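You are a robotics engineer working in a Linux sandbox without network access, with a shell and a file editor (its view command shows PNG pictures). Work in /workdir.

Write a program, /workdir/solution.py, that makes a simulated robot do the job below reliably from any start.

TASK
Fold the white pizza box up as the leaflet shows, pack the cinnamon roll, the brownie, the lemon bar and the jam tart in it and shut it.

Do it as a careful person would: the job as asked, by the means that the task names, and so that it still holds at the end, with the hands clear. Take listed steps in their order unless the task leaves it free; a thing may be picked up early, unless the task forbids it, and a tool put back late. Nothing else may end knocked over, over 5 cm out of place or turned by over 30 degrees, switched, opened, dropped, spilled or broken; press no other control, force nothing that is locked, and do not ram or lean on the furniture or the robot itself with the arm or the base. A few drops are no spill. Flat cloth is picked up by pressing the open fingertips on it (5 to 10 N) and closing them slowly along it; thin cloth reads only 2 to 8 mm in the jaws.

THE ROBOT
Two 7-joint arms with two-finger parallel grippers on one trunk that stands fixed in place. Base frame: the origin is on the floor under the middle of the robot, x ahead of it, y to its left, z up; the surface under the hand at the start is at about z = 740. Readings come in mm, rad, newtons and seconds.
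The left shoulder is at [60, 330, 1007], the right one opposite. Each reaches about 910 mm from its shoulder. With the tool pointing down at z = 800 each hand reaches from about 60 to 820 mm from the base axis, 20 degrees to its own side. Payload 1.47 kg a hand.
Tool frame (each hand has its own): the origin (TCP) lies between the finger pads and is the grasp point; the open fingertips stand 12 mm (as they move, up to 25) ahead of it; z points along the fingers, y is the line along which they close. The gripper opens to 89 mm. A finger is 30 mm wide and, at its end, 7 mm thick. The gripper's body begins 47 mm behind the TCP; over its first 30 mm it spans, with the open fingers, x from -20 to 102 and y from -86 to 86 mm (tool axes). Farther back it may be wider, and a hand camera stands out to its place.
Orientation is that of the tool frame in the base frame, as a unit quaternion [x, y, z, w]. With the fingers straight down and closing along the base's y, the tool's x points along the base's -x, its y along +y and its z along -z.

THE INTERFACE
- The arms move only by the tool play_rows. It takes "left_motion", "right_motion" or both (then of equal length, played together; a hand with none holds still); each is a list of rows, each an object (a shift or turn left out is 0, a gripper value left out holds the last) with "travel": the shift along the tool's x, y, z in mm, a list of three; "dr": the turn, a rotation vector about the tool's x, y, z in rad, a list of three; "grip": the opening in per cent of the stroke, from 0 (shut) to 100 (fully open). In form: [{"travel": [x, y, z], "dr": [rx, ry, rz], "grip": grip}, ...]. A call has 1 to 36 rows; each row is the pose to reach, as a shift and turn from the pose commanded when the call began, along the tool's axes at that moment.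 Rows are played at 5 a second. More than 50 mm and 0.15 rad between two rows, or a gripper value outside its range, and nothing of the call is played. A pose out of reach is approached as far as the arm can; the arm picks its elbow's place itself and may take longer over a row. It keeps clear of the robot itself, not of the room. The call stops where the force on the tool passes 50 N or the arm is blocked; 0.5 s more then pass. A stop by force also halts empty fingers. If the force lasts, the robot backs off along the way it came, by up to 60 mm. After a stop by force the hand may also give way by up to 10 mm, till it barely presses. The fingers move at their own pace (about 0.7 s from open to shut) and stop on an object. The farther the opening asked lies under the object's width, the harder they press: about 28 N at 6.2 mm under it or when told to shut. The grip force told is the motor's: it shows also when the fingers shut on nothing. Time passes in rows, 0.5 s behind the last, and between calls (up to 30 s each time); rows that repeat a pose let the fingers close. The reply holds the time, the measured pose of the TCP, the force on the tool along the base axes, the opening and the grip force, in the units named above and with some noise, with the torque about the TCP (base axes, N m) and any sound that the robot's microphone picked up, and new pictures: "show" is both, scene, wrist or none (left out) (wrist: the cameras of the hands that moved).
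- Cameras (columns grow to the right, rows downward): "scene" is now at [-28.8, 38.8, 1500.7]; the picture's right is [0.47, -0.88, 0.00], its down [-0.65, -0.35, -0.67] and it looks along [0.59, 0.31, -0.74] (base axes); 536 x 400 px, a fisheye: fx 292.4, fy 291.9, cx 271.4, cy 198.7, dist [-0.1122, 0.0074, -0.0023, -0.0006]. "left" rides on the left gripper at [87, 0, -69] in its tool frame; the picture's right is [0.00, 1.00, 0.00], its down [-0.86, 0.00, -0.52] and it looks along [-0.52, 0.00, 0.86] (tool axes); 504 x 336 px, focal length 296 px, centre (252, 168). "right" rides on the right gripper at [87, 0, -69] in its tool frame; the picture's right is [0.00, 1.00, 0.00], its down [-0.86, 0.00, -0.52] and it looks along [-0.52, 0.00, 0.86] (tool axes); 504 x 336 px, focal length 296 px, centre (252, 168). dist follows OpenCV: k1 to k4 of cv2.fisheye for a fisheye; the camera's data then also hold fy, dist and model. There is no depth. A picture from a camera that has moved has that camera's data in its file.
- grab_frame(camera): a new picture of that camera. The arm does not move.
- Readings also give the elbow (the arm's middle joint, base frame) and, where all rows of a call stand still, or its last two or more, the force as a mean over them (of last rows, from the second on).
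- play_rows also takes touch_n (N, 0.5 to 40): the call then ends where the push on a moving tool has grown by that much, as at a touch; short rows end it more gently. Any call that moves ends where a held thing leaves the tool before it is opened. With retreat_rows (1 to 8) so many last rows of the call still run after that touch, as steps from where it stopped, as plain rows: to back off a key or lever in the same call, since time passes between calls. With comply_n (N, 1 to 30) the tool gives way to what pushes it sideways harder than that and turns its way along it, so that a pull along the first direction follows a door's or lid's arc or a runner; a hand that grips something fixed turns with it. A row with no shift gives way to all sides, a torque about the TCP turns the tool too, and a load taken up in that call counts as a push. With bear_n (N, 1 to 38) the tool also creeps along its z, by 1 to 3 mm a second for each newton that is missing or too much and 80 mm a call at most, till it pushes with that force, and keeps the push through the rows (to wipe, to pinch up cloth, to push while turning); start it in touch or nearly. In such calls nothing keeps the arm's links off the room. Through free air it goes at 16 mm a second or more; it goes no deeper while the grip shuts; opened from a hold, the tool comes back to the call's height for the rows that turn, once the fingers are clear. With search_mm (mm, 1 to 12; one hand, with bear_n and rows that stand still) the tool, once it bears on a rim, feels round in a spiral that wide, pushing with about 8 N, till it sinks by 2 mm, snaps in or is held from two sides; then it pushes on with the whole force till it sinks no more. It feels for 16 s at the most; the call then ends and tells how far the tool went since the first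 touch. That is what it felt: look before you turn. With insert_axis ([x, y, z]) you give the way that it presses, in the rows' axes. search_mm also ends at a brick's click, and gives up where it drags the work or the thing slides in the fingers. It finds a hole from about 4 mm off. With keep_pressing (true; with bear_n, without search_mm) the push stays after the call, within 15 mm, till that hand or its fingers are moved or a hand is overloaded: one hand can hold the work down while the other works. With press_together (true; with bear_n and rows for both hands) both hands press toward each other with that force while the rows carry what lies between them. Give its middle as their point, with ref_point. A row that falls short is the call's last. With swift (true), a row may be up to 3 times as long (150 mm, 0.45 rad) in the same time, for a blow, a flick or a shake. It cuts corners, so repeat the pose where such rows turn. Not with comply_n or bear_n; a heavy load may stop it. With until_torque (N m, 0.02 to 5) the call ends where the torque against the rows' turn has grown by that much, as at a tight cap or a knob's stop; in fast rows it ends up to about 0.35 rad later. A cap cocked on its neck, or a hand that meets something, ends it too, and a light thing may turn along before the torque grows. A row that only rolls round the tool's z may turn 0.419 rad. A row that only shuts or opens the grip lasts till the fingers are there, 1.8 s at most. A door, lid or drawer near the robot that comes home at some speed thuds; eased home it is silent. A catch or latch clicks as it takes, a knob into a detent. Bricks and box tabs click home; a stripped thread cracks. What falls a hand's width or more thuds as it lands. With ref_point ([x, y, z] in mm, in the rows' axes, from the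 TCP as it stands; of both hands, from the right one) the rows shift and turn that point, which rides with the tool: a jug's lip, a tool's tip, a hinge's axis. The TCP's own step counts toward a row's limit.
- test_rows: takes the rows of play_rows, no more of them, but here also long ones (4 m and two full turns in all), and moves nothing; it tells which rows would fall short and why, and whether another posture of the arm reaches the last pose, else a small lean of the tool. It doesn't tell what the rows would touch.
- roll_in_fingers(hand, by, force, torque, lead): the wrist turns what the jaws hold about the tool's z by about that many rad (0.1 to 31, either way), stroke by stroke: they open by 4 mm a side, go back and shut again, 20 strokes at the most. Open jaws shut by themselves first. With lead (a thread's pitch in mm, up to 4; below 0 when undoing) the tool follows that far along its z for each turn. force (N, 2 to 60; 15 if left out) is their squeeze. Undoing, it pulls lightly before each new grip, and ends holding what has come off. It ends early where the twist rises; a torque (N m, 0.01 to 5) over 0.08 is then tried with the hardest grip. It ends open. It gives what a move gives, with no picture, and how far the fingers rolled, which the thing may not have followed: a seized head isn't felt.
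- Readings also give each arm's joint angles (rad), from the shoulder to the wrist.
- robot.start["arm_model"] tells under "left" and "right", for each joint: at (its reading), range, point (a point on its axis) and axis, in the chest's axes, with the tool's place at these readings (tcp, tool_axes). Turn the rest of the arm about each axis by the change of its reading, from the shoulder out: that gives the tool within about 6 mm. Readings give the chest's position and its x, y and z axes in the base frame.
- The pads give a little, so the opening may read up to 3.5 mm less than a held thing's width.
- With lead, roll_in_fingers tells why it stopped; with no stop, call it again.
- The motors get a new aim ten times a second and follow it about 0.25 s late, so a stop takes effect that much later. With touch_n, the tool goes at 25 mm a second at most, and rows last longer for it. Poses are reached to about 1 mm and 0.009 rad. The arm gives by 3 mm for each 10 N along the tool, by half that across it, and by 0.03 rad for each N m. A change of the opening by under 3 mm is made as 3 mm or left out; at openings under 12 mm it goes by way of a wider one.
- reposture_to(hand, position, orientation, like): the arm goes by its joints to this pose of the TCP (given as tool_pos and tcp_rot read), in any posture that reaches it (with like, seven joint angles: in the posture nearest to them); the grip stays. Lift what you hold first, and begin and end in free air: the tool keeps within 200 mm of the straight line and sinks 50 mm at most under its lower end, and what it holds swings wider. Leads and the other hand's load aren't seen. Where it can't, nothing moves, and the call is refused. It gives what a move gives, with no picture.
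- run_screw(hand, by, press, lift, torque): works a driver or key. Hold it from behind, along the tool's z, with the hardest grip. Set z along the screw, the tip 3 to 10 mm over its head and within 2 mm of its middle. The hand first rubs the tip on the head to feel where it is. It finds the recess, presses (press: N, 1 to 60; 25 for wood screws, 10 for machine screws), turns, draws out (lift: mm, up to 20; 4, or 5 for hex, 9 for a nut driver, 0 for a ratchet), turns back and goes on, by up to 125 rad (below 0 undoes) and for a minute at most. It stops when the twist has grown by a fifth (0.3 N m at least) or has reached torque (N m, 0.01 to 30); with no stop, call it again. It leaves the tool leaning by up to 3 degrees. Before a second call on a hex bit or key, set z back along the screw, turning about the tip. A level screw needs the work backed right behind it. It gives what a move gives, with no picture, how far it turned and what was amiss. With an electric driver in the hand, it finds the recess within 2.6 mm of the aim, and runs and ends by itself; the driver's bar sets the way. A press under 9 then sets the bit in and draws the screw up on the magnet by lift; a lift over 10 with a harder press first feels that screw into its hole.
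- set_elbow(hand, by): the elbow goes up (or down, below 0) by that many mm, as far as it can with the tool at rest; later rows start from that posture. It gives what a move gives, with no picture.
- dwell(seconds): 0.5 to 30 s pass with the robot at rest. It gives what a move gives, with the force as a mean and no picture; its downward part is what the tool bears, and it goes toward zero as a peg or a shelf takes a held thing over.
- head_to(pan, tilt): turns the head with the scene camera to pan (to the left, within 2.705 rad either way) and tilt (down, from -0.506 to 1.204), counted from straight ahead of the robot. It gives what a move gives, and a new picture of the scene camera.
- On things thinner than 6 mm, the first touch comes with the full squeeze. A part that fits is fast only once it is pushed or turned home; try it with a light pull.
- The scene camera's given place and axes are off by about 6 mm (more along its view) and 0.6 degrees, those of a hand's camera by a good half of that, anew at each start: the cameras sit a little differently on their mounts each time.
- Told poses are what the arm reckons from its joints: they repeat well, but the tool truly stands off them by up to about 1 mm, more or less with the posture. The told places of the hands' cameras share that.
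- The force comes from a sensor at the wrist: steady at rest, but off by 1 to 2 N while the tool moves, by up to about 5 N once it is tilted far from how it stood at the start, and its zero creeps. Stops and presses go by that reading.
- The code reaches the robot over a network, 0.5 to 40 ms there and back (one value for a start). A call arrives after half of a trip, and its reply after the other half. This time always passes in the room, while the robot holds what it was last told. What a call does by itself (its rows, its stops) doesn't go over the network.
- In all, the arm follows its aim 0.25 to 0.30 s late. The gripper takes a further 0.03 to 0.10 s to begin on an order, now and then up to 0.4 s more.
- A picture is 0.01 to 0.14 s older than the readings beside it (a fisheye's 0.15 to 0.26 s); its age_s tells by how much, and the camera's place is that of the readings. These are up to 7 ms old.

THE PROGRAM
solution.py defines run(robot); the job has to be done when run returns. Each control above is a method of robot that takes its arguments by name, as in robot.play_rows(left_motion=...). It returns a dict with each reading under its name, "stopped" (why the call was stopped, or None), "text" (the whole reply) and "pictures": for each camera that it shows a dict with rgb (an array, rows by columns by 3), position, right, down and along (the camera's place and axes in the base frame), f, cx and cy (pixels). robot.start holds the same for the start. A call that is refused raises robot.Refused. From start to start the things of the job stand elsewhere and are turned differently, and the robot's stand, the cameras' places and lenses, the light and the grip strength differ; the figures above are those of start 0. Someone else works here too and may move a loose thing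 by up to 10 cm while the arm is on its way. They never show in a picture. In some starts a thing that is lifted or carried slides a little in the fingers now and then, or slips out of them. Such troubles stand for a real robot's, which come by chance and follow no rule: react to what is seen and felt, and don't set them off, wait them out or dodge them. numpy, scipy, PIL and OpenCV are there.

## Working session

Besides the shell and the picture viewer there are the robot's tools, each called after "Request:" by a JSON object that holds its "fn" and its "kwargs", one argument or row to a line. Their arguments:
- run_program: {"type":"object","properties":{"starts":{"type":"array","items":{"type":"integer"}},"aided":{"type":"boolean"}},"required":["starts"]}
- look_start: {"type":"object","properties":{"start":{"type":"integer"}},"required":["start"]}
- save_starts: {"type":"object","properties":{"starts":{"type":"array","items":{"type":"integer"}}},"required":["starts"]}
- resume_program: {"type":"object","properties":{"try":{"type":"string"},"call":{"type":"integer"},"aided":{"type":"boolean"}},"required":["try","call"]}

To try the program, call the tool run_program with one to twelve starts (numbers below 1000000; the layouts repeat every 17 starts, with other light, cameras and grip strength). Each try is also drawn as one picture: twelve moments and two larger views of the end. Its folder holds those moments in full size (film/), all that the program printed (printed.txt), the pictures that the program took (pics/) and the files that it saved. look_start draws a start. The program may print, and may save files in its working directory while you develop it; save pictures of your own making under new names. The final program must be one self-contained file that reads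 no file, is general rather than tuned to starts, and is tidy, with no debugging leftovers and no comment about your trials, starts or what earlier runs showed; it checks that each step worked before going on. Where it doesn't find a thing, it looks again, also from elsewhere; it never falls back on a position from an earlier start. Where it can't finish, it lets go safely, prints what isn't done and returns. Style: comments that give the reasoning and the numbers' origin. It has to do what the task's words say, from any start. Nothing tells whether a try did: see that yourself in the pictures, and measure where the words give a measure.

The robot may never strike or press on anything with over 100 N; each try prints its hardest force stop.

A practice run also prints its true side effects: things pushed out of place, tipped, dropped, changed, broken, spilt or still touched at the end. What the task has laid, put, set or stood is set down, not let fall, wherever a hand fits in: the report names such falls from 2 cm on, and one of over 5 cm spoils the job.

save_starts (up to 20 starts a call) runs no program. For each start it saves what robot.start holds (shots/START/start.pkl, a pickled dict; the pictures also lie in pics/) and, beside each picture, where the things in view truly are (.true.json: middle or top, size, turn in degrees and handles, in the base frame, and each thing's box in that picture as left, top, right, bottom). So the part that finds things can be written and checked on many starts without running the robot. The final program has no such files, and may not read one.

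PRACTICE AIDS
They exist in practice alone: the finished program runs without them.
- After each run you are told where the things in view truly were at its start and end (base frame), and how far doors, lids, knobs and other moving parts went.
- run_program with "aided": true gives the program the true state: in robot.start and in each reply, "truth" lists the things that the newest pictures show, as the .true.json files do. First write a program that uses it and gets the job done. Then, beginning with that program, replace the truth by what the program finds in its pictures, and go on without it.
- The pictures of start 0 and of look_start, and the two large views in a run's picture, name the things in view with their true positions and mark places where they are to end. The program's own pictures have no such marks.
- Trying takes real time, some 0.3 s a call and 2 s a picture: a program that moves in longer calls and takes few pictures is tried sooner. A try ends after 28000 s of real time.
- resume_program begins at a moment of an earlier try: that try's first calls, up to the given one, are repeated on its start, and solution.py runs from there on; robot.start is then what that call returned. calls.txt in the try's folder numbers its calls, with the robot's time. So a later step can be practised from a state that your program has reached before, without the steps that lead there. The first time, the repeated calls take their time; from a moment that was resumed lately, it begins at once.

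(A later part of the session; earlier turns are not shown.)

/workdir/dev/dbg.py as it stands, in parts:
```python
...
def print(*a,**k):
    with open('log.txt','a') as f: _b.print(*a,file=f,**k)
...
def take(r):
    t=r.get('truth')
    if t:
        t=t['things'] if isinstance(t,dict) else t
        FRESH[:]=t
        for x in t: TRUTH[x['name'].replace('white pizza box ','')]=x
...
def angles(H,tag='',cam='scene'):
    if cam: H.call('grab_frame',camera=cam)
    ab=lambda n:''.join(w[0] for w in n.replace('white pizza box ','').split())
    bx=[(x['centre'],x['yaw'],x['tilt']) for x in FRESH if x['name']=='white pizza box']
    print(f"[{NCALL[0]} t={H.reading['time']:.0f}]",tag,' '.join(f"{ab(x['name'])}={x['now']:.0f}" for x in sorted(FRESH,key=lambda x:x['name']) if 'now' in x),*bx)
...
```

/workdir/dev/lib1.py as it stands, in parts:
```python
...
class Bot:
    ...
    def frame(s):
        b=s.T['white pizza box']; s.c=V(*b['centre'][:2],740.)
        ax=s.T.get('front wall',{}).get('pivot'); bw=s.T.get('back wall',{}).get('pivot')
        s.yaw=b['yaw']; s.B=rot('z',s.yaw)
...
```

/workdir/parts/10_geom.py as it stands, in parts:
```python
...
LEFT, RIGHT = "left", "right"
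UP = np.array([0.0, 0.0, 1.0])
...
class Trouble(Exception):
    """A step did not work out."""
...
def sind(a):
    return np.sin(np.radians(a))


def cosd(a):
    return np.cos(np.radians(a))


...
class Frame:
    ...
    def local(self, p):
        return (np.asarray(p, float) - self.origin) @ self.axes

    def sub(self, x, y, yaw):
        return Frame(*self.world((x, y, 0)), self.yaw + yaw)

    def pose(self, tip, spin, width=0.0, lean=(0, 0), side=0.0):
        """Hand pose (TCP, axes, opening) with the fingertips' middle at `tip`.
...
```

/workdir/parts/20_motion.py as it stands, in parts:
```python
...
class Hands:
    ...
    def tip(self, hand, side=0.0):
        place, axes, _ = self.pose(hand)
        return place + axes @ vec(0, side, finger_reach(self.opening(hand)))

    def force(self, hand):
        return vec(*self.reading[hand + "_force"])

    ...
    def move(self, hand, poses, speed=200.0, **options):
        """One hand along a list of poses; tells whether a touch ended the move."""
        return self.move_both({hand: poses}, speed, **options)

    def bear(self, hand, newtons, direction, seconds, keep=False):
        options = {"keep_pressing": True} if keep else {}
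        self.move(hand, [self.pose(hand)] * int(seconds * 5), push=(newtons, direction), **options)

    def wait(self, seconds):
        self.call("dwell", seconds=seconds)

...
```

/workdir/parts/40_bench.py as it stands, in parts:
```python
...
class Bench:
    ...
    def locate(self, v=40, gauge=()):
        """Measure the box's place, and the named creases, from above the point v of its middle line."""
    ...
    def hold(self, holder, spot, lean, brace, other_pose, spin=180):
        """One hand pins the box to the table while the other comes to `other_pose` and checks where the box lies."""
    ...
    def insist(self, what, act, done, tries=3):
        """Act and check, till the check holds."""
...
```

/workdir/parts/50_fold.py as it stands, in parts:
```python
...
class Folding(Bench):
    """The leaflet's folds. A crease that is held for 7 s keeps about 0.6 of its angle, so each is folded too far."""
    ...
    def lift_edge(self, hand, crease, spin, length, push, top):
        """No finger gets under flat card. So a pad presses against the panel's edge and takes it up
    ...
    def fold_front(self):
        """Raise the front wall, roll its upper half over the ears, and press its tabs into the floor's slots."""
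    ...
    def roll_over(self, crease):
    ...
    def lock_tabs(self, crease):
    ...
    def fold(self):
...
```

```bash
cd /workdir && cat parts/50_fold.py
```

```text
# ---------------------------------------------------------------- folding

def lid_point(wall, lid, s, n):
    """(v, z) of the point s mm along the lid and n mm off its inner side, with back wall and lid at these angles."""
    return (86.6 + 46.7 * cosd(wall) + s * cosd(wall + lid) - n * sind(wall + lid),
            1.3 + 46.7 * sind(wall) + s * sind(wall + lid) + n * cosd(wall + lid))


class Folding(Bench):
    """The leaflet's folds. A crease that is held for 7 s keeps about 0.6 of its angle, so each is folded too far."""

    # crease (u, v, way out), panel's length, folding hand with its spin and sideways lean, angles (wanted, least);
    # the holder's spot, lean and brace
    FLAPS = {"near side": ((-81.4, -10, 180), 47.5, RIGHT, -90, 14, (91, 82), (40, 15), (20, 20), (-1, 0)),
             "far side": ((81.4, 10, 0), 47.5, LEFT, 270, 14, (91, 82), (-25, -15), (-8, -28), (1, 0)),
             "near wing": ((-76.5, 200, 180), 39.5, RIGHT, -90, 14, (92, 85), (40, 215), (20, 20), (-1, 0)),
             "far wing": ((76.5, 225, 0), 39.5, LEFT, 270, 14, (92, 85), (-15, 195), (-8, -28), (1, 0)),
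             "flap": ((0, 297, 90), 39, LEFT, 90, 0, (75, 60), (0, 185), (0, -28), (0, 1))}

    @staticmethod
    def pad(crease, spin):
        """Poses of the outer finger's pad, x mm out from a crease and z mm up, with the fingers apart."""
        side = -0.5 * np.sign(sind(spin))
        return lambda x, z, lean, y=0, roll=0, width=36: crease.pose((x, y, z), spin, width, (lean, roll), side * width)

    def lift_edge(self, hand, crease, spin, length, push, top):
        """No finger gets under flat card. So a pad presses against the panel's edge and takes it up
        by friction; the edge then stays high enough for the finger to slip under."""
        H, out, pad = self.hands, crease.axes[:, 0], self.pad(crease, spin)
        H.move(hand, [pad(length + 8, 25, 6), pad(length + 7, 2, 6)], 150)
        H.move(hand, [pad(length + 7, 1, 6)] * 3 + [pad(length + 2, 1, 6)], 15, push=(2, -UP))
        reach = (H.tip(hand) - H.arm[hand].points[0]) * (1, 1, 0)
        H.bear(hand, push, -out - UP * (0.1 + 0.2 * out @ reach / np.linalg.norm(reach)), 0.8)
        x, _, z = crease.local(H.tip(hand, -18 * np.sign(sind(spin))))
        if abs(x - length) > 8:
            raise Trouble("the finger misses the card's edge")
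        H.move(hand, [pad(x + length * (cosd(a) - 1), z + length * sind(a), 6) for a in np.linspace(3, top, 7)],
               0.55 * length, push=(push, -out * cosd(top / 2) - UP * sind(top / 2)))
        H.move(hand, [H.pose(hand, out * 25)], 80)

    def fold_flap(self, name):
        H, box = self.hands, self.box
        where, length, hand, spin, roll, (wanted, least), *holding = self.FLAPS[name]
        over = wanted / 0.6

        def act():
            nonlocal over
            if box.angle[name] > 45:
                over = min(over + (wanted - box.angle[name]) / 0.6, 165)
            self.hold(RIGHT if hand == LEFT else LEFT, *holding,
                      box.frame.sub(*where).pose((length + 10, 60 * (roll > 0), 120), spin, 36, (6, 0)),
                      190 if hand == RIGHT else 180)
            crease = box.frame.sub(*where)
            if box.angle[name] < 20:
                self.lift_edge(hand, crease, spin, length, 12, 33)
            pad, r = self.pad(crease, spin), 0.76 * length
            at = lambda a, r, lean=20, roll=0, width=36: pad(r * cosd(a) + 1.3 * sind(a), 1.3 + r * sind(a) - 1.3 * cosd(a),
                                                             lean, 0, roll, width)
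            H.move(hand, [pad(length + 6, 3, 20)], 80)
            if H.move(hand, [pad(length - 3, 3, 20), at(15, length - 6)], touch_n=10):
                raise Trouble("the finger does not get under the card")
            # toward the end the hand leans away from the holder, and the inner finger draws in
            H.move(hand, [at(30, length - 8), at(45, r + 2), at(65, r)]
                   + [at(85 + (over - 85) * k / 4, r, 19 - k, roll * (k + 1) / 5, 33.6 - 2.4 * k) for k in range(5)], 50)
            H.wait(7)
            box.angle[name] = wanted
            H.move(hand, [at(min(125, over - 10), r, 20, roll * 0.7, 24), at(90, r, 20, roll * 0.7, 30),
                          pad(15, length + 12, 15, 0, roll * 0.7), pad(30, length + 50, 6, roll * 1.4, roll * 0.35)], 100)

        def done():
            self.locate(30 if abs(where[1]) < 50 else 170, [name])
            return box.angle[name] >= least

        self.insist("Folding the " + name, act, done)

    def fold_ears(self, end):
        """Shut fingers sweep each ear of the front or back end round its upright crease, into the tray."""
        H, box = self.hands, self.box
        sv, hand, holder = (1, LEFT, RIGHT) if end == "back" else (-1, RIGHT, LEFT)
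        ears = {"%s %s ear" % (side, end): su for side, su in (("far", 1), ("near", -1))[::sv]}
        at = lambda su, inward, past, z=22: box.frame.pose((su * (87 - inward), sv * (83.3 + past), z), 180, 0, (0, sv * 12))

        def act():
            self.hold(holder, (0, -52 * sv), (0, -15 * sv), (0, min(sv, 0)), at(sv, -32, 52, 110))
            for name, su in ears.items():
                if box.angle[name] < 50:
                    H.move(hand, [at(su, -55, 52, 80), at(su, -55, 52)])
                    H.move(hand, [at(su, *p) for p in ((-12, 50), (9, 42), (22, 26), (34, 10), (39, -8), (36, -20))], 70)
                    H.wait(1.5)
                    box.angle[name] = 80
                    H.move(hand, [at(su, 45, -5), at(su, 45, 5, 85)], 150)

        def done():
            self.locate(30, ears)
            return all(box.angle[name] >= 50 for name in ears)

        self.insist("Folding the %s ears" % end, act, done)

    def fold_front(self):
        """Raise the front wall, roll its upper half over the ears, and press its tabs into the floor's slots."""
        H, box = self.hands, self.box
        panels = ("front wall", "wall top", "inner wall")

        def act():
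            self.hold(LEFT, (0, 55), (0, 15), (0, -1), box.frame.pose((0, -180, 110), 180, 36, (0, -6)))
            crease = box.frame.sub(0, -86.6, -90)
            if box.angle["front wall"] < 20:
                self.lift_edge(RIGHT, crease, -90, 97.4, 7, 42)
                pad = self.pad(crease, -90)
                at = lambda a, r: pad(r * cosd(a), r * sind(a), 12)
                H.move(RIGHT, [pad(104, 3, 12)], 80)
                if H.move(RIGHT, [pad(95, 3, 12), at(12, 92)], touch_n=10):
                    raise Trouble("the finger does not get under the card")
                H.move(RIGHT, [at(25, 88), at(45, 84), at(70, 80), at(90, 78), at(100, 76)], 80)
                box.angle["front wall"] = 55
                H.move(RIGHT, [at(70, 80), at(45, 90), pad(135, 60, 8)], 150)
            self.roll_over(crease)
            box.angle.update(dict.fromkeys(panels, 90.0))
            self.lock_tabs(crease)

        def done():
            self.locate(0, panels[:1])
            return H.clicks >= clicks + 2 and box.angle["front wall"] > 83

        clicks = H.clicks
        self.insist("Folding the front wall", act, done)

    def roll_over(self, crease):
        H = self.hands
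        # the pad of the finger inside the tray, s mm in from the crease
        inner = lambda s, z, width=0, lean=0: crease.pose((-s, 0, z), -90, width, (lean, 0), -width / 2)
        H.move(RIGHT, [inner(-105, 46, 0, 8)])
        # shut fingers push the wall upright against the ears, then bend its upper half over them
        H.move(RIGHT, [inner(-56, 62, 0, 8), inner(-13, 86, 0, 8), inner(10, 88, 0, 8)], 80)
        H.move(RIGHT, [inner(24, 83, 0, 8), inner(34, 74, 0, 8), inner(31, 66, 0, 5), inner(33, 55)], 40)
        # the outer finger goes back over the wall and keeps it upright while the inner one takes the card down
        H.move(RIGHT, [inner(32, 54, 4), inner(32, 53, 40)], 15)
        H.move(RIGHT, [inner(36, 42, 42), inner(38, 28, 44), inner(36, 18, 41), inner(30, 9, 35, -3), inner(24, 6, 29, -5)], 30)
        self.pinch(crease, 18, ((-5, 8, 7), (0, 7, 8), (5, 5, 9), (10, 4, 10), (5, 3, 10), (0, 3, 10)))
        H.move(RIGHT, [inner(16, 10, 26)])

    def pinch(self, crease, width, rocking):
        """Squeeze the double wall at its foot and rock it, so that the tabs scrape along to their slots."""
        poses = [(*crease.pose((-s, 0, z), -90, width, (lean, 0))[:2], 0) for lean, s, z in rocking]
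        self.hands.move(RIGHT, poses[:1] * 5 + [pose for pose in poses[1:] for _ in range(2)], 30)

    def lock_tabs(self, crease):
        H = self.hands
        at = lambda s, z, width: crease.pose((-s, 0, z), -90, width)
        clicks = H.clicks
        for _ in range(3):
            H.move(RIGHT, [at(3, 7, 26)], 80)
            self.pinch(crease, 12, ((0, 3, 7), (0, 0, 7), (-4, 1, 7), (-8, 2, 6), (0, 3, 7)))
            H.move(RIGHT, [at(3, 7, 26)] * 2 + [at(3, 75, 26), at(4, 75, 0), at(4, 75, 0), at(4, 55, 0)])
            for newtons in (8, 20):
                H.bear(RIGHT, newtons, -UP, 1.4)
            H.move(RIGHT, [at(4, 75, 0), at(3, 75, 26), at(3, 75, 26)])
            if H.clicks >= clicks + 2:
                return

    def raise_lid(self):
        """The right hand holds the tray by its side, the left takes the lid up by a wing. Let go, the lid sinks back half way."""
        H, box = self.hands, self.box
        side = lambda z: box.frame.pose((-81.4, -42, z), 90, 24, (0, -20))
        wing = lambda a, width, n=19: box.frame.pose((76, *lid_point(a, 0, 80, n)), 90, width, (0, 52 - a))

        def act():
            for hand, pose in ((LEFT, wing(0, 26, 110)), (RIGHT, side(110))):
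                H.swing(hand, pose)
                H.grip(hand, pose[2], 1)
            for hand, near, pose in ((RIGHT, side(65), side(20)), (LEFT, wing(0, 26, 60), wing(0, 26))):
                H.move(hand, [near])
                if H.move(hand, [pose], touch_n=5):
                    raise Trouble("the %s hand comes down on the card" % hand)
                H.grip(hand, 0, 5)
                if not 1.5 < H.opening(hand) < 6:
                    raise Trouble("the %s hand has no card between its fingers" % hand)
            H.move(LEFT, [wing(a, 0) for a in range(12, 97, 12)], 100)
            H.wait(7)
            box.angle.update({"back wall": 39.0, "lid": 9.0})
            H.move(LEFT, [wing(a, 0) for a in (84, 72, 62, 54)], 100)
            H.grip(LEFT, 26, 2)
            H.move(LEFT, [wing(54, 26, 70), H.pose(LEFT, 120 * UP)])

        def done():
            self.locate(30, ["back wall"])
            return box.angle["back wall"] > 22

        self.insist("Raising the lid", act, done)

    def choose_place(self, wish, extra):
        """Room is needed for the card, for a finger at the points `extra`, and higher up for the hand beyond the far side."""
        outline = self.box.footprint()
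        high = [(175, v) for v in range(-140, 340, 20)] + [(u, 380) for u in (-60, 0, 60, 120)]
        self.place = self.table.best_place(wish, np.vstack([outline, extra]), np.array(high))

    def fold(self):
        self.survey()
        # in these two places the tray, and then the lid, lie midway in the reach of both hands
        self.choose_place((430, 180), [(-20, -210), (20, -210)])
        self.bring()
        self.calibrate()
        self.fold_flap("near side")
        self.fold_flap("far side")
        self.fold_ears("back")
        self.fold_ears("front")
        self.fold_front()
        self.choose_place((430, 130), [(-90, -105), (0, -105), (90, -105)])
        for name in ("near wing", "far wing", "flap"):
            self.fold_flap(name)
        self.raise_lid()
```

```bash
cd /workdir && cat dev/x37.py && cat dev/dbg.py && cat dev/build.sh dev/last.sh && cat dev/mont.py
```

```text
def lid_point(a,b,s,n):
    return (86.6+46.7*cosd(a)+s*cosd(a+b)-n*sind(a+b), 1.3+46.7*sind(a)+s*sind(a+b)+n*cosd(a+b))
def run(robot):
    take(robot.start); J=Job(robot); H=J.hands; VERB[0]=True
    B=J.box=BOX[0]=Frame(438,138,740,3); H.asked[RIGHT]=0; H.asked[LEFT]=26
    H.move(RIGHT,[B.pose((0,-130,70),-180,0,(0,-25)),B.pose((0,-105,42),-180,0,(0,-40)),B.pose((0,-93,38),-180,0,(0,-40))],120); angles(H,'stop')
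    tip=lambda v,z,lean: B.pose((0,v+6*cosd(lean),z-6*sind(lean)),180,0,(0,lean))
    blade=lambda a,b,lean,s,n=-1.3: tip(*lid_point(a,b,s,n),lean)
    H.move(LEFT,[B.pose((60,330,250),90,0,(0,10))])
    H.swing(LEFT,tip(330,200,30))
    H.move(LEFT,[blade(28,0,50,205),blade(30,0,50,145)])
    H.move(LEFT,[blade(42,8,50,142),blade(52,14,50,130),blade(57,18,52,100)],80); angles(H,'75')
    H.move(LEFT,[blade(62,14,55,66),blade(75,14,50,58),blade(90,18,42,50)],30); angles(H,'wall')
    H.move(LEFT,[blade(92,30,32,46),blade(92,42,25,44)],30); angles(H,'42')
    H.move(LEFT,[blade(90,55,22,52),blade(90,66,20,68)],20); angles(H,'66')
    V=lambda beta,s,lean,w: B.pose((0,*lid_point(90,90-beta,s,-1.3)),180,w,(0,lean),w/2)
    def Vs(beta,gapv=0):
        s=78
        v,z=lid_point(90,90-beta,s,-1.3); lean=np.degrees(np.arctan2(z-36,88.2-v)); w=np.hypot(z-36,88.2-v)
        return B.pose((0,v+gapv,z),180,w,(0,lean),w/2)
    H.move(LEFT,[V(24,70,19,0),V(24,70,19,40),V(24,70,19,86)],40); angles(H,'opened')
    H.move(LEFT,[V(24,70,32,86),Vs(24)],30); angles(H,'V')
    def flap(beta,phi,r,extra=0):
        g=phi-beta; v,z=lid_point(90,90-beta,163.7,0)
        v+=-r*cosd(g)-1.3*sind(g)+extra; z+=-r*sind(g)+1.3*cosd(g)
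        return B.pose((0,v-6*cosd(25),z-6*sind(25)),-180,0,(0,-25))
    H.move(RIGHT,[B.pose((0,-125,60),-180,0,(0,-35)),flap(24,70,24,-22)],80); angles(H,'before','right')
    H.move(RIGHT,[flap(24,70,24),flap(24,85,24,5)],20); angles(H,'85','right')
    H.move(RIGHT,[flap(24,100,24,7),flap(23,118,24,7)],20); angles(H,'118','right')
    H.move_both({RIGHT:[flap(17,115,24,7)],LEFT:[Vs(17)]},20); angles(H,'b17','right')
    H.move_both({RIGHT:[flap(11,110,24,7)],LEFT:[Vs(11)]},20); angles(H,'b11','right')
    H.move_both({RIGHT:[flap(11,110,24,-20)],LEFT:[Vs(9)]},20); angles(H,'retreat','right')
    top=lambda z: B.pose((0,-62,z),-180,0,(0,-20))
    H.move(RIGHT,[B.pose((0,-95,100),-180,0,(0,-20)),top(100)],60)
    H.move_both({RIGHT:[top(54)],LEFT:[Vs(3)]},25); angles(H,'down','right')
    H.bear(RIGHT,8,-UP,2); H.wait(8); angles(H,'pressed')
    H.move(RIGHT,[H.pose(RIGHT,(0,-20,80))],40); angles(H,'r off')
    H.move(LEFT,[H.pose(LEFT,(0,8,6)),H.pose(LEFT,(0,30,100))],40); angles(H,'off')
    H.wait(20); angles(H,'20s')

# ======== development only ========
import builtins as _b, time as _t
np.set_printoptions(precision=1, suppress=True, linewidth=170)
def print(*a,**k):
    with open('log.txt','a') as f: _b.print(*a,file=f,**k)
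TRUTH={}; FRESH=[]; NCALL=[0]; MINGAP=[999]
def balls(arm,q,w=0):
    p,R,P,A=arm.forward(np.array(q)); out=[]
    def cap(a,b,r):
        n=int(np.linalg.norm(b-a)/20)+2
        for t in np.linspace(0,1,n): out.append(np.r_[a+(b-a)*t,r])
    A=A/np.linalg.norm(A,axis=1)[:,None]
    f=P[4]+A[4]*((P[3]-P[4])@A[4]); d=(P[4]-f)/np.linalg.norm(P[4]-f)
    cap(P[1],P[2],65); cap(P[3]-A[3]*55,P[3]+A[3]*55,60); cap(P[3],f+d*80,60); cap(f+d*80,P[4],50)
    cap(P[5]-A[5]*35,P[5]+A[5]*35,48); z=R[:,2]
    cap(P[6]-z*105,P[6],45)
    T=lambda *a:p+R@np.array(a,float)
    for y in (-22,0,22): cap(T(0,y,-135),T(0,y,-75),35)
    cap(T(-40,0,-110),T(-40,0,-90),22); cap(T(35,0,-120),T(87,0,-82),10); cap(T(87,0,-82),T(87,0,-82),22)
    tl=finger_reach(w)
    for sy in (-1,1):
        cap(T(0,sy*(w/2+4),tl-12),T(0,sy*(w/2+8),tl-45),15); cap(T(0,sy*(w/2+8),tl-45),T(0,sy*(w*.4+40),tl-70),14)
    return np.array(out)
def gap(a,b):
    d=np.linalg.norm(a[:,None,:3]-b[None,:,:3],axis=2)-a[:,None,3]-b[None,:,3]
    i,j=np.unravel_index(d.argmin(),d.shape); return d[i,j],a[i,:3],b[j,:3]
def take(r):
    t=r.get('truth')
    if t:
        t=t['things'] if isinstance(t,dict) else t
        FRESH[:]=t
        for x in t: TRUTH[x['name'].replace('white pizza box ','')]=x
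_call=Hands.call
VERB=[False]; BOX=[None]; HH=[None]
def _dbgcall(self,name,**args):
    import sys
    try: r=_call(self,name,**args)
    except Trouble as e:
        print('   !! refused',name,args.get('hand'),str(e)[:200]); raise
    take(r); HH[0]=self
    if name not in ('grab_frame','test_rows'): NCALL[0]+=1
    f=sys._getframe(1)
    while f.f_code.co_name in ('move_both','move','bear','wait','swing','grip','view'): f=f.f_back
    tag=f'{NCALL[0]} {f.f_code.co_name}:{f.f_lineno}'
    for l in r.get('text','').split('\n'):
        if any(x in l for x in ('short','sound','heard','click','thud','clear of','slid','left the')): print('   !!',tag,l[:200])
    if name!='grab_frame':
        rd=self.reading
        g=gap(*[balls(self.arm[h],rd[h+'_joint angles'],rd[h+'_grip_width']) for h in (LEFT,RIGHT)])
        s=''
        for h in (LEFT,RIGHT):
            if h+'_motion' in args or args.get('hand')==h or np.linalg.norm(self.force(h))>2:
                B=BOX[0] or Frame(0,0,0,0)
                s+=f" {h[0]} tip {B.local(self.tip(h))} F {B.axes.T@self.force(h)} w {self.opening(h)} g {rd[h+'_finger_force']:.0f}"+(f" q {np.array(rd[h+'_joint angles'])}" if name=='reposture_to' else '')
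        line=f"{tag} t={rd['time']:.0f} gap {g[0]:.0f}{s} {'STOP '+r['stopped'][:60] if r.get('stopped') else ''}"
        with open('calls.log','a') as fh: fh.write(line+'\n')
        if VERB[0] or g[0]<10 or (r.get('stopped') and 'as was asked' not in r['stopped']): print('    ',line)
    return r
Hands.call=_dbgcall
def angles(H,tag='',cam='scene'):
    if cam: H.call('grab_frame',camera=cam)
    ab=lambda n:''.join(w[0] for w in n.replace('white pizza box ','').split())
    bx=[(x['centre'],x['yaw'],x['tilt']) for x in FRESH if x['name']=='white pizza box']
    print(f"[{NCALL[0]} t={H.reading['time']:.0f}]",tag,' '.join(f"{ab(x['name'])}={x['now']:.0f}" for x in sorted(FRESH,key=lambda x:x['name']) if 'now' in x),*bx)
PIV={'front wall':(0,-86.6),'back wall':(0,86.6),'left side':(-81.4,0),'right side':(81.4,0)}
def true_frame():
    T={x['name'].replace('white pizza box ',''):x for x in FRESH}
    P=[(PIV[n],T[n]['pivot'][:2]) for n in PIV if n in T]
    if 'white pizza box' in T: P.append(((0,0),T['white pizza box']['centre'][:2]))
    if len(P)<2: return None
    a=np.array([complex(*p[0]) for p in P]); b=np.array([complex(*p[1]) for p in P])
    th=np.angle(((b-b.mean())*np.conj(a-a.mean())).sum()); c=b.mean()-a.mean()*np.exp(1j*th)
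    return Frame(c.real,c.imag,740,np.degrees(th))

_fit=Box.fit
def _dbgfit(self,views,*a,**k):
    import sys
    q=_fit(self,views,*a,**k); BOX[0]=self.frame; who=sys._getframe(1).f_code.co_name
    T=true_frame(); e='' if T is None else f" err {self.frame.origin[:2]-T.origin[:2]} {wrap(self.frame.yaw-T.yaw):.1f}"
    tn={x['name'].replace('white pizza box ','').replace('left','near').replace('right','far').replace('lid wing','wing').replace('lid flap','flap'):x['now'] for x in FRESH if 'now' in x}
    ab=lambda n:''.join(w[0] for w in n.split())
    an=' '.join(f"{ab(n)}={a:.0f}"+(f"/{tn[n]:.0f}" if n in tn else '') for n,a in self.angle.items() if a)
    line=f"[{NCALL[0]} t={HH[0].reading['time']:.0f}] {who} q={q:.2f} {self.frame.origin[:2]} {self.frame.yaw:.1f}{e} {an}"
    with open('calls.log','a') as fh: fh.write(line+'\n')
    LASTFIT[0]=line
    if who in('hold','calibrate') or VERB[0]: print(line)
    return q
Box.fit=_dbgfit; LASTFIT=['']
def _after(cls,name):
    f=getattr(cls,name)
    def g(self,*a,**k):
        try: return f(self,*a,**k)
        finally: print(LASTFIT[0])
    setattr(cls,name,g)
_after(Bench,'locate'); _after(Bench,'survey')
#!/bin/bash
# build.sh [dbg] < extra
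cd /workdir; cat parts/*.py > solution.py
if [ "$1" = dbg ]; then cat dev/dbg.py - >> solution.py; fi
python3 -m py_compile solution.py
#!/bin/bash
d=$(ls -d /workdir/runs/* | sort | tail -1); echo $d; cut -c1-${1:-200} $d/log.txt; tail -5 $d/printed.txt | cut -c1-200
import sys
from PIL import Image
out=sys.argv[1]; cols=int(sys.argv[2]); sc=float(sys.argv[3]); fl=sys.argv[4:]
flip=False
if fl[0]=='flip': flip=True; fl=fl[1:]
ims=[Image.open(f).convert('RGB') for f in fl]
if flip: ims=[i.rotate(180) for i in ims]
ims=[i.resize((int(i.width*sc),int(i.height*sc)),Image.LANCZOS) for i in ims]
w=max(i.width for i in ims);h=max(i.height for i in ims)
W=Image.new('RGB',(w*cols,h*((len(ims)+cols-1)//cols)))
for k,i in enumerate(ims): W.paste(i,(w*(k%cols),h*(k//cols)))
W.save(out)
```

View /workdir/start0/pics/000_scene.png

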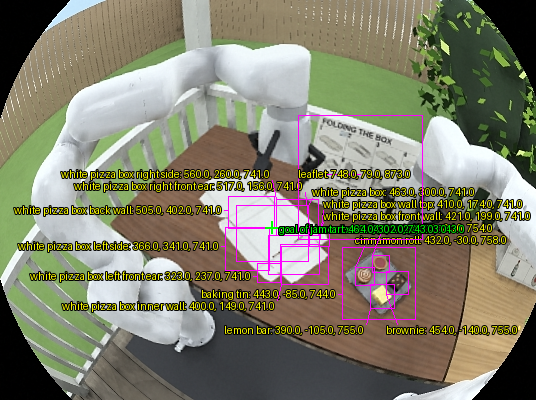

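```bash
cd /workdir && ls runs | tail -8; cat runs/043*/log.txt | cut -c1-200 | head -60; sed -n 180,200p runs/042_start0/calls.txt | cut -c1-160; grep -n "fold_front\|lift_edge" runs/042_start0/calls.log | tail -20 | cut -c1-200
```

```text
039_start7
040_start2
041_start4
041_start7
042_start0
042_start13
042_start7
043_start0
7 50 1 9 6 0.3 x 98.6 z 0.9 [-1.5 -6.2  6.3] -> [-0.7 -6.7  0.6] [97.7  0.8 11.8] [3.1, 3.3, 3.0]
7 25 1 9 6 0.3 x 99.2 z 0.8 [-1.3 -5.5  5.9] -> [-0.7 -7.   0.1] [98.1  0.  12.5] [4.8, 3.5, 3.0]
7 10 1 9 6 0.3 x 99.6 z 0.8 [-1.6 -4.6  5.9] -> [-0.8 -7.2  0.3] [98.5 -0.3 12. ] [4.3, 3.4, 2.9]
7 25 0 9 6 0.3 x 99.9 z 0.8 [-2.  -5.2  5.7] -> [-1.4 -4.5  0. ] [99.   0.4 12.1] [5.0, 3.0, 2.4]
7 10 0 9 6 0.3 x 100.1 z 0.8 [-2.8 -5.6  6.6] -> [-0.5 -3.5 -0.1] [99.5  0.2 11.9] [5.1, 2.7, 2.2]
11 50 1 9 6 0.3 x 99.8 z 0.8 [-3.1 -8.9  8.9] -> [ -1.8 -11.2   1.3] [98.8 -0.1  9.7] [3.1, 3.5, 3.1]
11 25 1 9 6 0.3 x 99.7 z 0.8 [-3.1 -8.6  7.5] -> [ -1.2 -10.9   0.8] [98.8  0.2  9.8] [3.3, 3.5, 3.0]
11 10 1 9 6 0.3 x 99.6 z 0.9 [-4.1 -9.2 10. ] -> [ -1.6 -11.2   0.9] [98.3  0.6 10. ] [2.7, 3.9, 3.5]
11 25 0 9 6 0.3 x 99.6 z 0.9 [-3.2 -8.8  7.9] -> [-0.8 -7.3  0.3] [98.9  0.1 11.3] [4.5, 3.3, 2.7]
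4 10 1 9 6 0.3 x 100.6 z 1.0 [-1.5 -2.2  4.9] -> [ 0.9 -4.4  0. ] [99.2  0.2 12.9] [5.3, 3.1, 2.5]
9 20 1 9 0 0.3 x 92.9 z 3.2 [-0.6 -3.3  5.8] -> [-0.5  0.5  0. ] [74.   0.1 14.3] [0.0, -0.2, 0.2]
   !! 59 trial:1044 stopped in row 5 (right hand): the held thing left the tool; the commanded pose is now the measured one
     59 trial:1044 t=427 gap 122 l tip [ 0.8 52.3  2.7] F [-0.5  3.2 25.8] w 0.0 g 22 r tip [  -0.3 -169.6    3.8] F [-0.1 -1.1  0. ] w 35.9 g 1 STOP stopped in row 5 (right hand): the held thing left
9 20 1 9 3 0.3 x 100.6 z 0.7 [-3.  -7.8  7.1] -> [-1.2 -7.1  0.6] [98.6 -0.4 14.6] [3.9, 4.4, 4.0]
9 20 1 9 10 0.3 x 100.2 z 1.3 [-2.7 -6.9  7.9] -> [-1.5 -8.5  0.5] [99.   0.8 11.5] [3.5, 3.5, 3.1]
[0.3, 0.9, 1.0]
180 312.8 s reposture_to
181 314.2 s play_rows
182 315.2 s dwell
183 315.2 s grab_frame
184 317.2 s reposture_to
185 318.6 s play_rows
186 321.4 s reposture_to
187 323.4 s play_rows
188 324.4 s play_rows
189 327.6 s play_rows
190 329.9 s play_rows
191 331.0 s dwell
192 331.0 s grab_frame
193 332.5 s play_rows
194 334.1 s play_rows
195 335.5 s play_rows
196 338.7 s play_rows
197 339.7 s play_rows
198 341.1 s play_rows
199 342.7 s play_rows
200 345.3 s play_rows
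68:60 lift_edge:754 t=119 gap 72 l tip [39.3 14.   8.1] F [ 4.9 -2.1 25.9] w 0.0 g 22 r tip [-118.3  -10.9    3.7] F [-0.2 -0.   0. ] w 35.9 g 0 
69:61 lift_edge:755 t=120 gap 75 l tip [39.2 14.1  8.1] F [ 4.8 -1.6 26. ] w 0.0 g 22 r tip [-114.3   -8.7    2.7] F [-2.2 -0.4  3.4] w 36.3 g 1 
70:62 lift_edge:757 t=122 gap 77 l tip [39.3 14.2  8. ] F [ 5.  -1.8 25.5] w 0.0 g 22 r tip [-109.7   -8.1    2.6] F [-8.9 -3.2  5.3] w 37.4 g 5 
71:63 lift_edge:761 t=124 gap 61 l tip [39.8 14.   8. ] F [ 6.2 -2.  24.9] w 0.0 g 22 r tip [-102.6   -9.7   24.3] F [-13.3  -1.    1.1] w 38.2 g 6 
72:64 lift_edge:763 t=125 gap 65 l tip [39.8 14.   8. ] F [ 5.7 -2.  25.6] w 0.0 g 22 r tip [-115.3  -11.2   25.8] F [-0.2 -0.1 -0.1] w 35.9 g 0 
96:85 lift_edge:754 t=168 gap 42 l tip [118.1   9.8   4. ] F [-0.1 -0.   0.3] w 35.9 g 0 r tip [-25.2 -15.2   5.2] F [-7.6 -4.3 24.8] w 0.0 g 21 
97:86 lift_edge:755 t=170 gap 40 l tip [113.5  10.8   2.4] F [0.6 0.2 1.9] w 35.9 g 0 r tip [-25.2 -15.2   5.2] F [-7.4 -4.4 24.5] w 0.0 g 21 
98:87 lift_edge:757 t=171 gap 37 l tip [108.7  10.5   2.1] F [9.4 0.4 2.1] w 37.4 g 5 r tip [-25.1 -15.2   5.2] F [-7.5 -4.3 24.7] w 0.0 g 22 
99:88 lift_edge:761 t=173 gap 35 l tip [100.6  10.4  27.8] F [10.3  1.6  1. ] w 37.4 g 6 r tip [-25.2 -15.1   5.2] F [-7.6 -4.4 24.8] w 0.0 g 21 
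100:89 lift_edge:763 t=174 gap 45 l tip [118.6   9.9  24.2] F [-0.3 -0.1  0.1] w 35.9 g 0 r tip [-25.2 -15.1   5.2] F [-7.3 -4.  24.4] w 0.0 g 22 
192:171 lift_edge:754 t=332 gap 132 l tip [ 0.9 54.8  2.8] F [-0.7  6.6 23.8] w 0.0 g 22 r tip [  -0.1 -173.5    4.1] F [-0.5  0.2  0. ] w 35.9 g 0 
193:172 lift_edge:755 t=334 gap 127 l tip [ 0.9 54.7  2.9] F [-0.6  6.4 24.2] w 0.0 g 22 r tip [   0.7 -168.6    2.8] F [ 0.2 -1.1  2.4] w 36.3 g 1 
194:173 lift_edge:757 t=336 gap 123 l tip [ 0.7 54.4  2.8] F [-0.5  6.4 23.9] w 0.0 g 23 r tip [   0.3 -166.3    2.6] F [-2.1 -7.   4.8] w 37.1 g 4 
195:174 lift_edge:761 t=339 gap 100 l tip [ 0.7 54.3  2.7] F [-0.7  6.1 24.1] w 0.0 g 23 r tip [  -1.  -131.3   65.4] F [-0.4  0.1  0.3] w 35.9 g 0 
196:175 lift_edge:763 t=340 gap 124 l tip [ 0.7 54.3  2.7] F [-0.9  6.3 24.2] w 0.0 g 23 r tip [  -1.  -156.6   65.9] F [-0.6  0.4  0.3] w 35.9 g 0 
```

```bash
cd /workdir && ls; ls runs | head -30; cat dev/x38.py | head -60; find . -name "*leaf*" | head
```

```text
__pycache__
dev
parts
pics
runs
shots
solution.py
start0
002_start1
003_start0
004_start2
005_start2
006_start2
007_start2
008_start2
009_start2
010_start2
011_start2
012_start2
013_start6
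014_start2
015_start2
016_start2
017_start2
018_start2
019_start2
020_start2
021_start2
022_start2
023_start2
024_start2
025_start2
026_start2
027_start2
028_start2
029_start2
030_start2
031_start2
def viewpose(F,at,height,spin,tilt=20,width=STROKE):
    axes=F.axes@turn(UP,spin)@DOWN@turn((0,1,0),tilt)
    return F.world((*at,height))-axes@vec(87,0,-69),axes,width
def run(robot):
    take(robot.start); J=Job(robot); H=J.hands
    T=Frame(0,0,740,0)
    park={LEFT:T.pose((330,560,270),180,STROKE),RIGHT:T.pose((330,-400,270),-180,STROKE)}
    for h in (RIGHT,LEFT): H.swing(h,park[h])
    take(H.call('head_to',pan=0.25,tilt=1.0))
    B=true_frame(); print(B.origin,B.yaw)
    C=Frame(*B.world((0,60,0)),0)
    def look(h,F,at,ht,spin,tilt=20):
        for t in (tilt,tilt/2,0):
            p=viewpose(F,at,ht,spin,t)
            if H.arm[h].posture(p) is not None:
                try: H.swing(h,p)
                except robot.Refused as e: print('refused',h,at,spin,e); return
                H.call('grab_frame',camera=h); return
        print('unreachable',h,at,spin)
    look(LEFT,C,(30,0),330,180); look(LEFT,C,(0,-120),190,90); look(LEFT,C,(0,100),190,270)
    H.swing(LEFT,park[LEFT])
    look(RIGHT,C,(30,-100),300,-180); look(RIGHT,C,(0,0),190,-90); look(RIGHT,C,(0,-200),190,-270)
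    look(RIGHT,T,(540,-180),400,-180)
    for n,sp in (('brownie',-180),('cinnamon roll',-250)):
        look(RIGHT,T,TRUTH[n]['centre'][:2],190,sp)
```

```bash
cd /workdir && ls runs/002_start1 runs/002_start1/pics runs/003_start0/pics | head -60; ls pics | head
```

```text
runs/002_start1:
pics

runs/002_start1/pics:
000_left.json
000_left.png
000_right.json
000_right.png
000_scene.json
000_scene.png

runs/003_start0/pics:
000_left.json
000_left.png
000_right.json
000_right.png
000_scene.json
000_scene.png
002_left.json
002_left.png
003_left.json
003_left.png
005_left.json
005_left.png
006_left.json
006_left.png
007_left.json
007_left.png
008_left.json
008_left.png
010_left.json
010_left.png
011_left.json
011_left.png
012_left.json
012_left.png
014_left.json
014_left.png
015_left.json
015_left.png
018_right.json
018_right.png
```

```bash
cd /workdir && python3 dev/mont.py dev/a.png 4 0.6 runs/003_start0/pics/0{02,03,05,06,07,08,10,11,12,14,15}_left.png runs/003_start0/pics/018_right.png
```

```text
(no output)
```

View /workdir/dev/a.png

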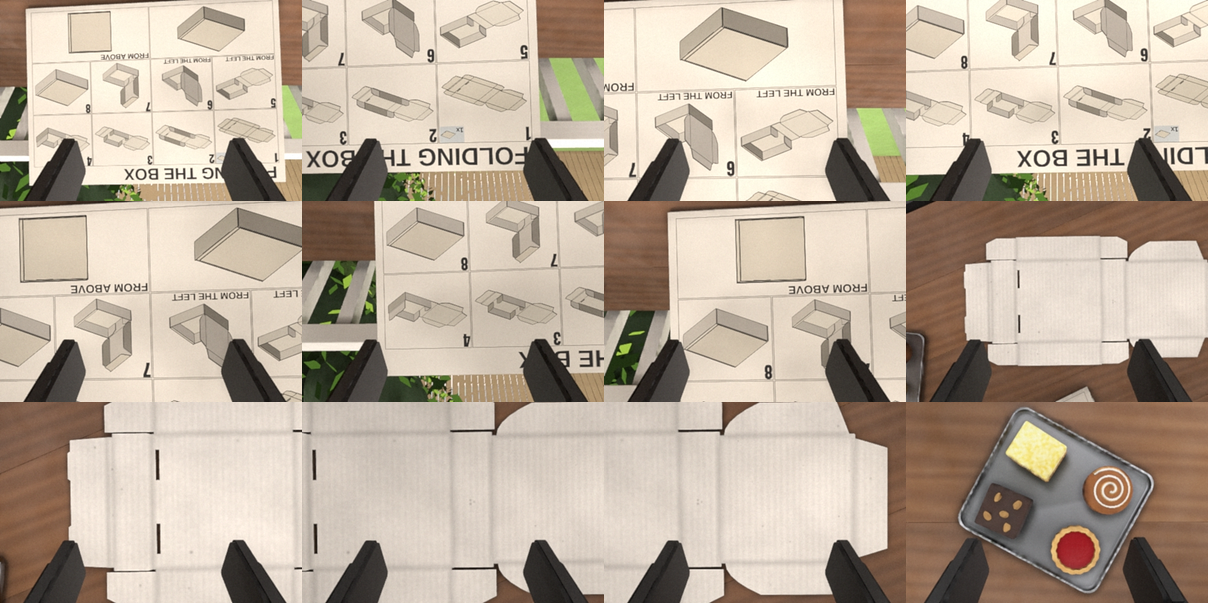

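```bash
cd /workdir && python3 dev/mont.py dev/a.png 2 1.6 flip runs/003_start0/pics/0{02,03,05,08}_left.png
```

```text
(no output)
```

View /workdir/dev/a.png

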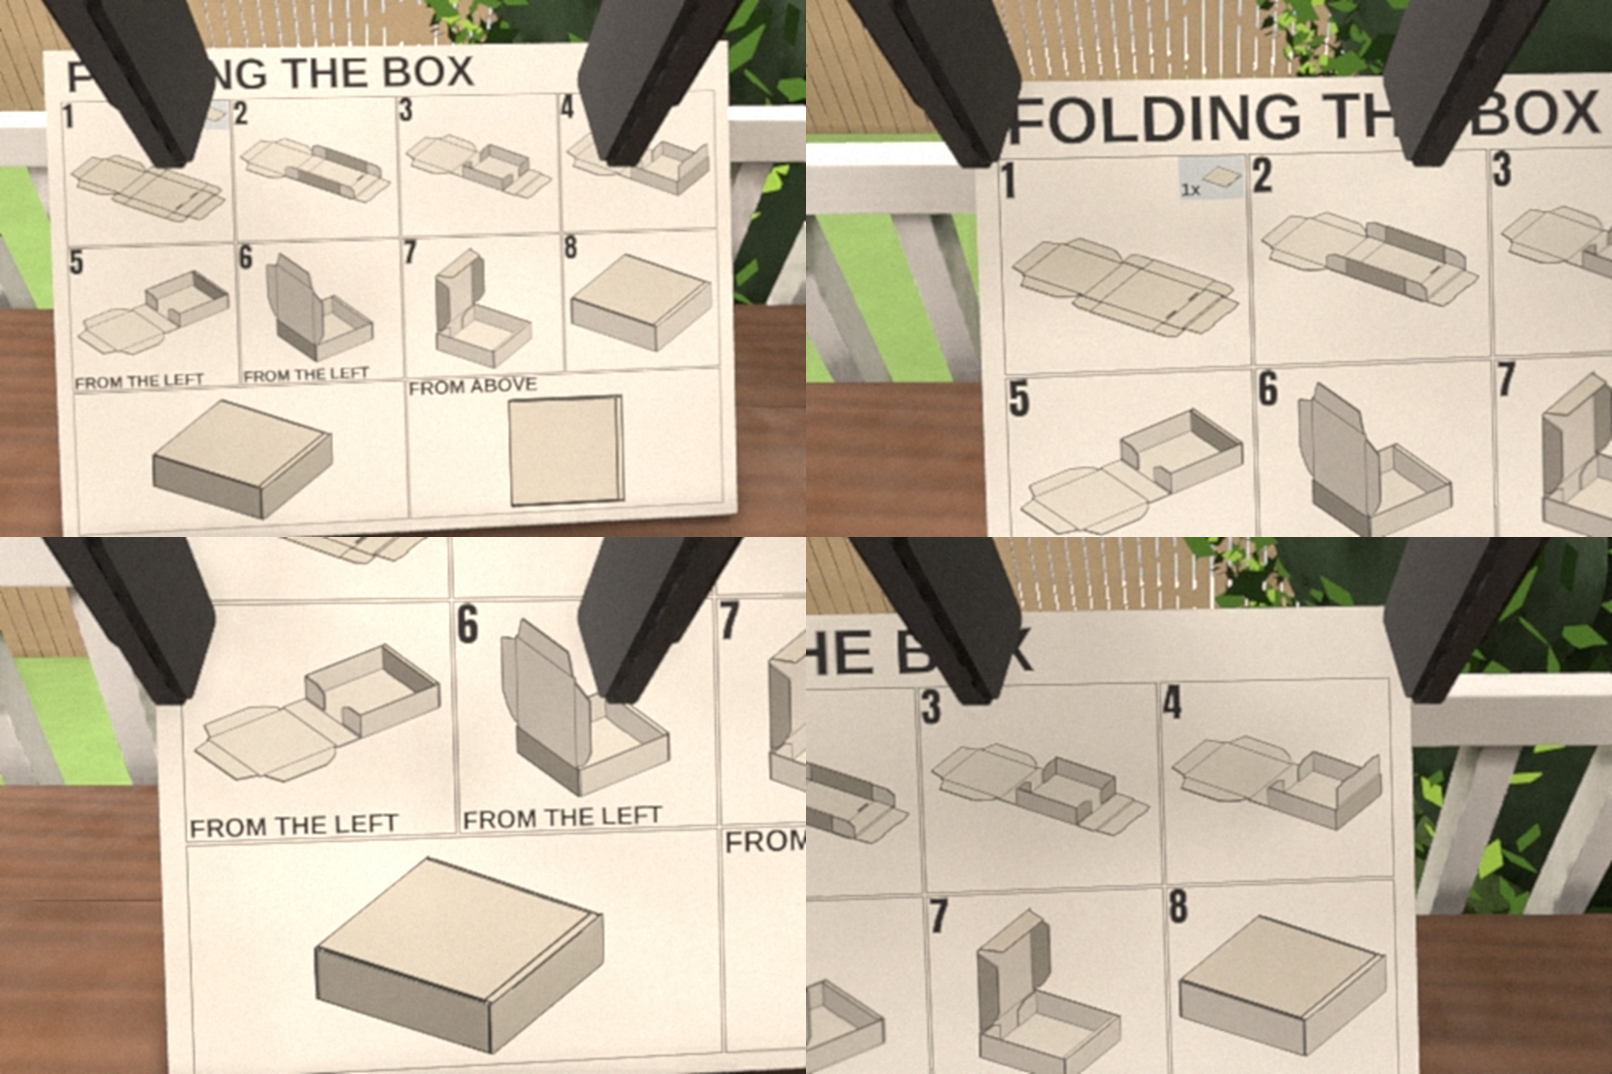

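```bash
cd /workdir && python3 - <<'EOF'
import re
p='parts/50_fold.py'; s=open(p).read()
a=s.index('    def lift_edge'); b=s.index('    def fold_flap')
s=s[:a]+'''    def lift_edge(self, hand, crease, spin, length, push, top):
        """No finger gets under flat card. So a pad presses against the panel's edge and takes it up
        by friction; the edge then stays high enough for the finger to slip under."""
        H, out, pad = self.hands, crease.axes[:, 0], self.pad(crease, spin)
        for _ in range(3):
            H.move(hand, [pad(length + 9, 25, 6), pad(length + 7, 2, 6)], 150)
            H.move(hand, [pad(length + 7, 1, 6)] * 3 + [pad(length + 2, 1, 6)], 15, push=(2, -UP))
            reach = (H.tip(hand) - H.arm[hand].points[0]) * (1, 1, 0)
            H.bear(hand, push, -out - UP * (0.1 + 0.2 * out @ reach / np.linalg.norm(reach)), 1.2)
            x, _, z = crease.local(H.tip(hand, -18 * np.sign(sind(spin))))
            if abs(x - length) > 8:
                raise Trouble("the finger misses the card's edge")
            # 3 mm a row: the pad loses the edge in a brisk start
            arc = np.linspace(0, top, int(np.radians(top) * length / 3) + 2)[1:]
            H.move(hand, [pad(x + length * (cosd(a) - 1), z + length * sind(a), 6) for a in arc],
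                   push=(push, -out * cosd(top / 2) - UP * sind(top / 2)))
            held = H.force(hand) @ out > 3
            H.move(hand, [H.pose(hand, out * 25)], 80)
            if held:
                return
        raise Trouble("the card's edge slips off the finger")

'''+s[b:]
a=s.index('    def fold_front'); b=s.index('    def roll_over')
s=s[:a]+'''    def hold_for_front(self):
        self.hold(LEFT, (0, 55), (0, 15), (0, -1), self.box.frame.pose((0, -180, 120), 180, 36, (0, -6)))
        return self.box.frame.sub(0, -86.6, -90)

    def raise_front(self):
        """The front wall comes up in one piece with its upper half, and sinks back to a slant."""
        H, box = self.hands, self.box

        def act():
            crease = self.hold_for_front()
            self.lift_edge(RIGHT, crease, -90, 98, 8, 32)
            pad = self.pad(crease, -90)
            at = lambda a, r: pad(r * cosd(a), r * sind(a), 12)
            H.move(RIGHT, [pad(106, 30, 12), pad(104, 3, 12)], 80)
            if H.move(RIGHT, [pad(95, 3, 12), at(12, 92)], touch_n=10):
                raise Trouble("the finger does not get under the card")
            H.move(RIGHT, [at(25, 88), at(45, 84), at(70, 80), at(90, 78), at(100, 76)], 80)
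            H.wait(2)
            box.angle["front wall"] = 40.0
            H.move(RIGHT, [at(70, 80), at(45, 90), pad(135, 60, 8)], 150)

        def done():
            self.locate(0, ["front wall"])
            return box.angle["front wall"] > 28

        self.insist("Raising the front wall", act, done)

    def lock_front(self):
        """Roll the front wall's upper half over the ears, and press its tabs into the floor's slots."""
        H, box = self.hands, self.box
        panels = ("front wall", "wall top", "inner wall")

        def act():
            crease = self.hold_for_front()
            self.roll_over(crease)
            box.angle.update(dict.fromkeys(panels, 90.0))
            self.lock_tabs(crease)

        def done():
            self.locate(0, panels[:1])
            return H.clicks >= clicks + 2 and box.angle["front wall"] > 83

        clicks = H.clicks
        self.insist("Locking the front wall", act, done)

'''+s[b:]
s=s.replace("        H.move(RIGHT, [inner(-105, 46, 0, 8)])\n","        H.move(RIGHT, [inner(-115, 115, 0, 8), inner(-110, 46, 0, 8)])\n")
s=s.replace("        self.fold_front()\n","        self.raise_front()\n        self.lock_front()\n")
open(p,'w').write(s)
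EOF
cat > dev/r_front.py <<'EOF'
def run(robot):
    take(robot.start); J=Folding(robot); H=J.hands
    try: J.fold()
    except Trouble as t: print('TROUBLE',t)
    angles(H,'end')
EOF
dev/build.sh dbg < dev/r_front.py; cat dev/v2.py | head -50
```

```text
exec(open('/workdir/dev/vis.py').read())
import re
def truth(s):
    T={}
    for f in glob.glob(f'/workdir/shots/{s}/pics/*.true.json'):
        t=json.load(open(f)); t=t['things'] if isinstance(t,dict) else t
        for x in t: T[x['name']]=x
    return T
if __name__=='__main__':
  ims=[]
  for s in (0,1,4,7,8,10,15,16):
    d=f'/workdir/runs/038_start{s}'; T=truth(s); fr=sorted(glob.glob(d+'/pics/*_right.png'))
    w=mkview(fr[1]).white
    c=T['baking tin']['centre']
    for f in fr[-3:-1]:
        v=mkview(f,white=w/w.max()*230); P=grid(c[0]-110,c[0]+110,c[1]-110,c[1]+110,766,1.1)
        ims.append(np.clip(sample(v.rgb,v.project(P))*230,0,255).astype(np.uint8))
        out=''
        for n,r in (('jam tart',12),('lemon bar',14),('brownie',19),('cinnamon roll',19),('baking tin',5)):
            q=T[n]['centre']; a=sample(v.rgb,v.project(grid(q[0]-r,q[0]+r,q[1]-r,q[1]+r,T[n]['foot_top_z'][1],1))).reshape(-1,3)+1e-3
            m=np.median(np.c_[np.log(a[:,0]/a[:,1]),np.log(a[:,1]/a[:,2]),a[:,1]],0); out+=f' {n[:3]} {m}'
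        a=v.rgb.reshape(-1,3); print(s,out,'med',np.median(np.c_[np.log(a[:,0]/a[:,1]),np.log(a[:,1]/a[:,2]),a[:,1]],0))
  sheet(ims,8)
```

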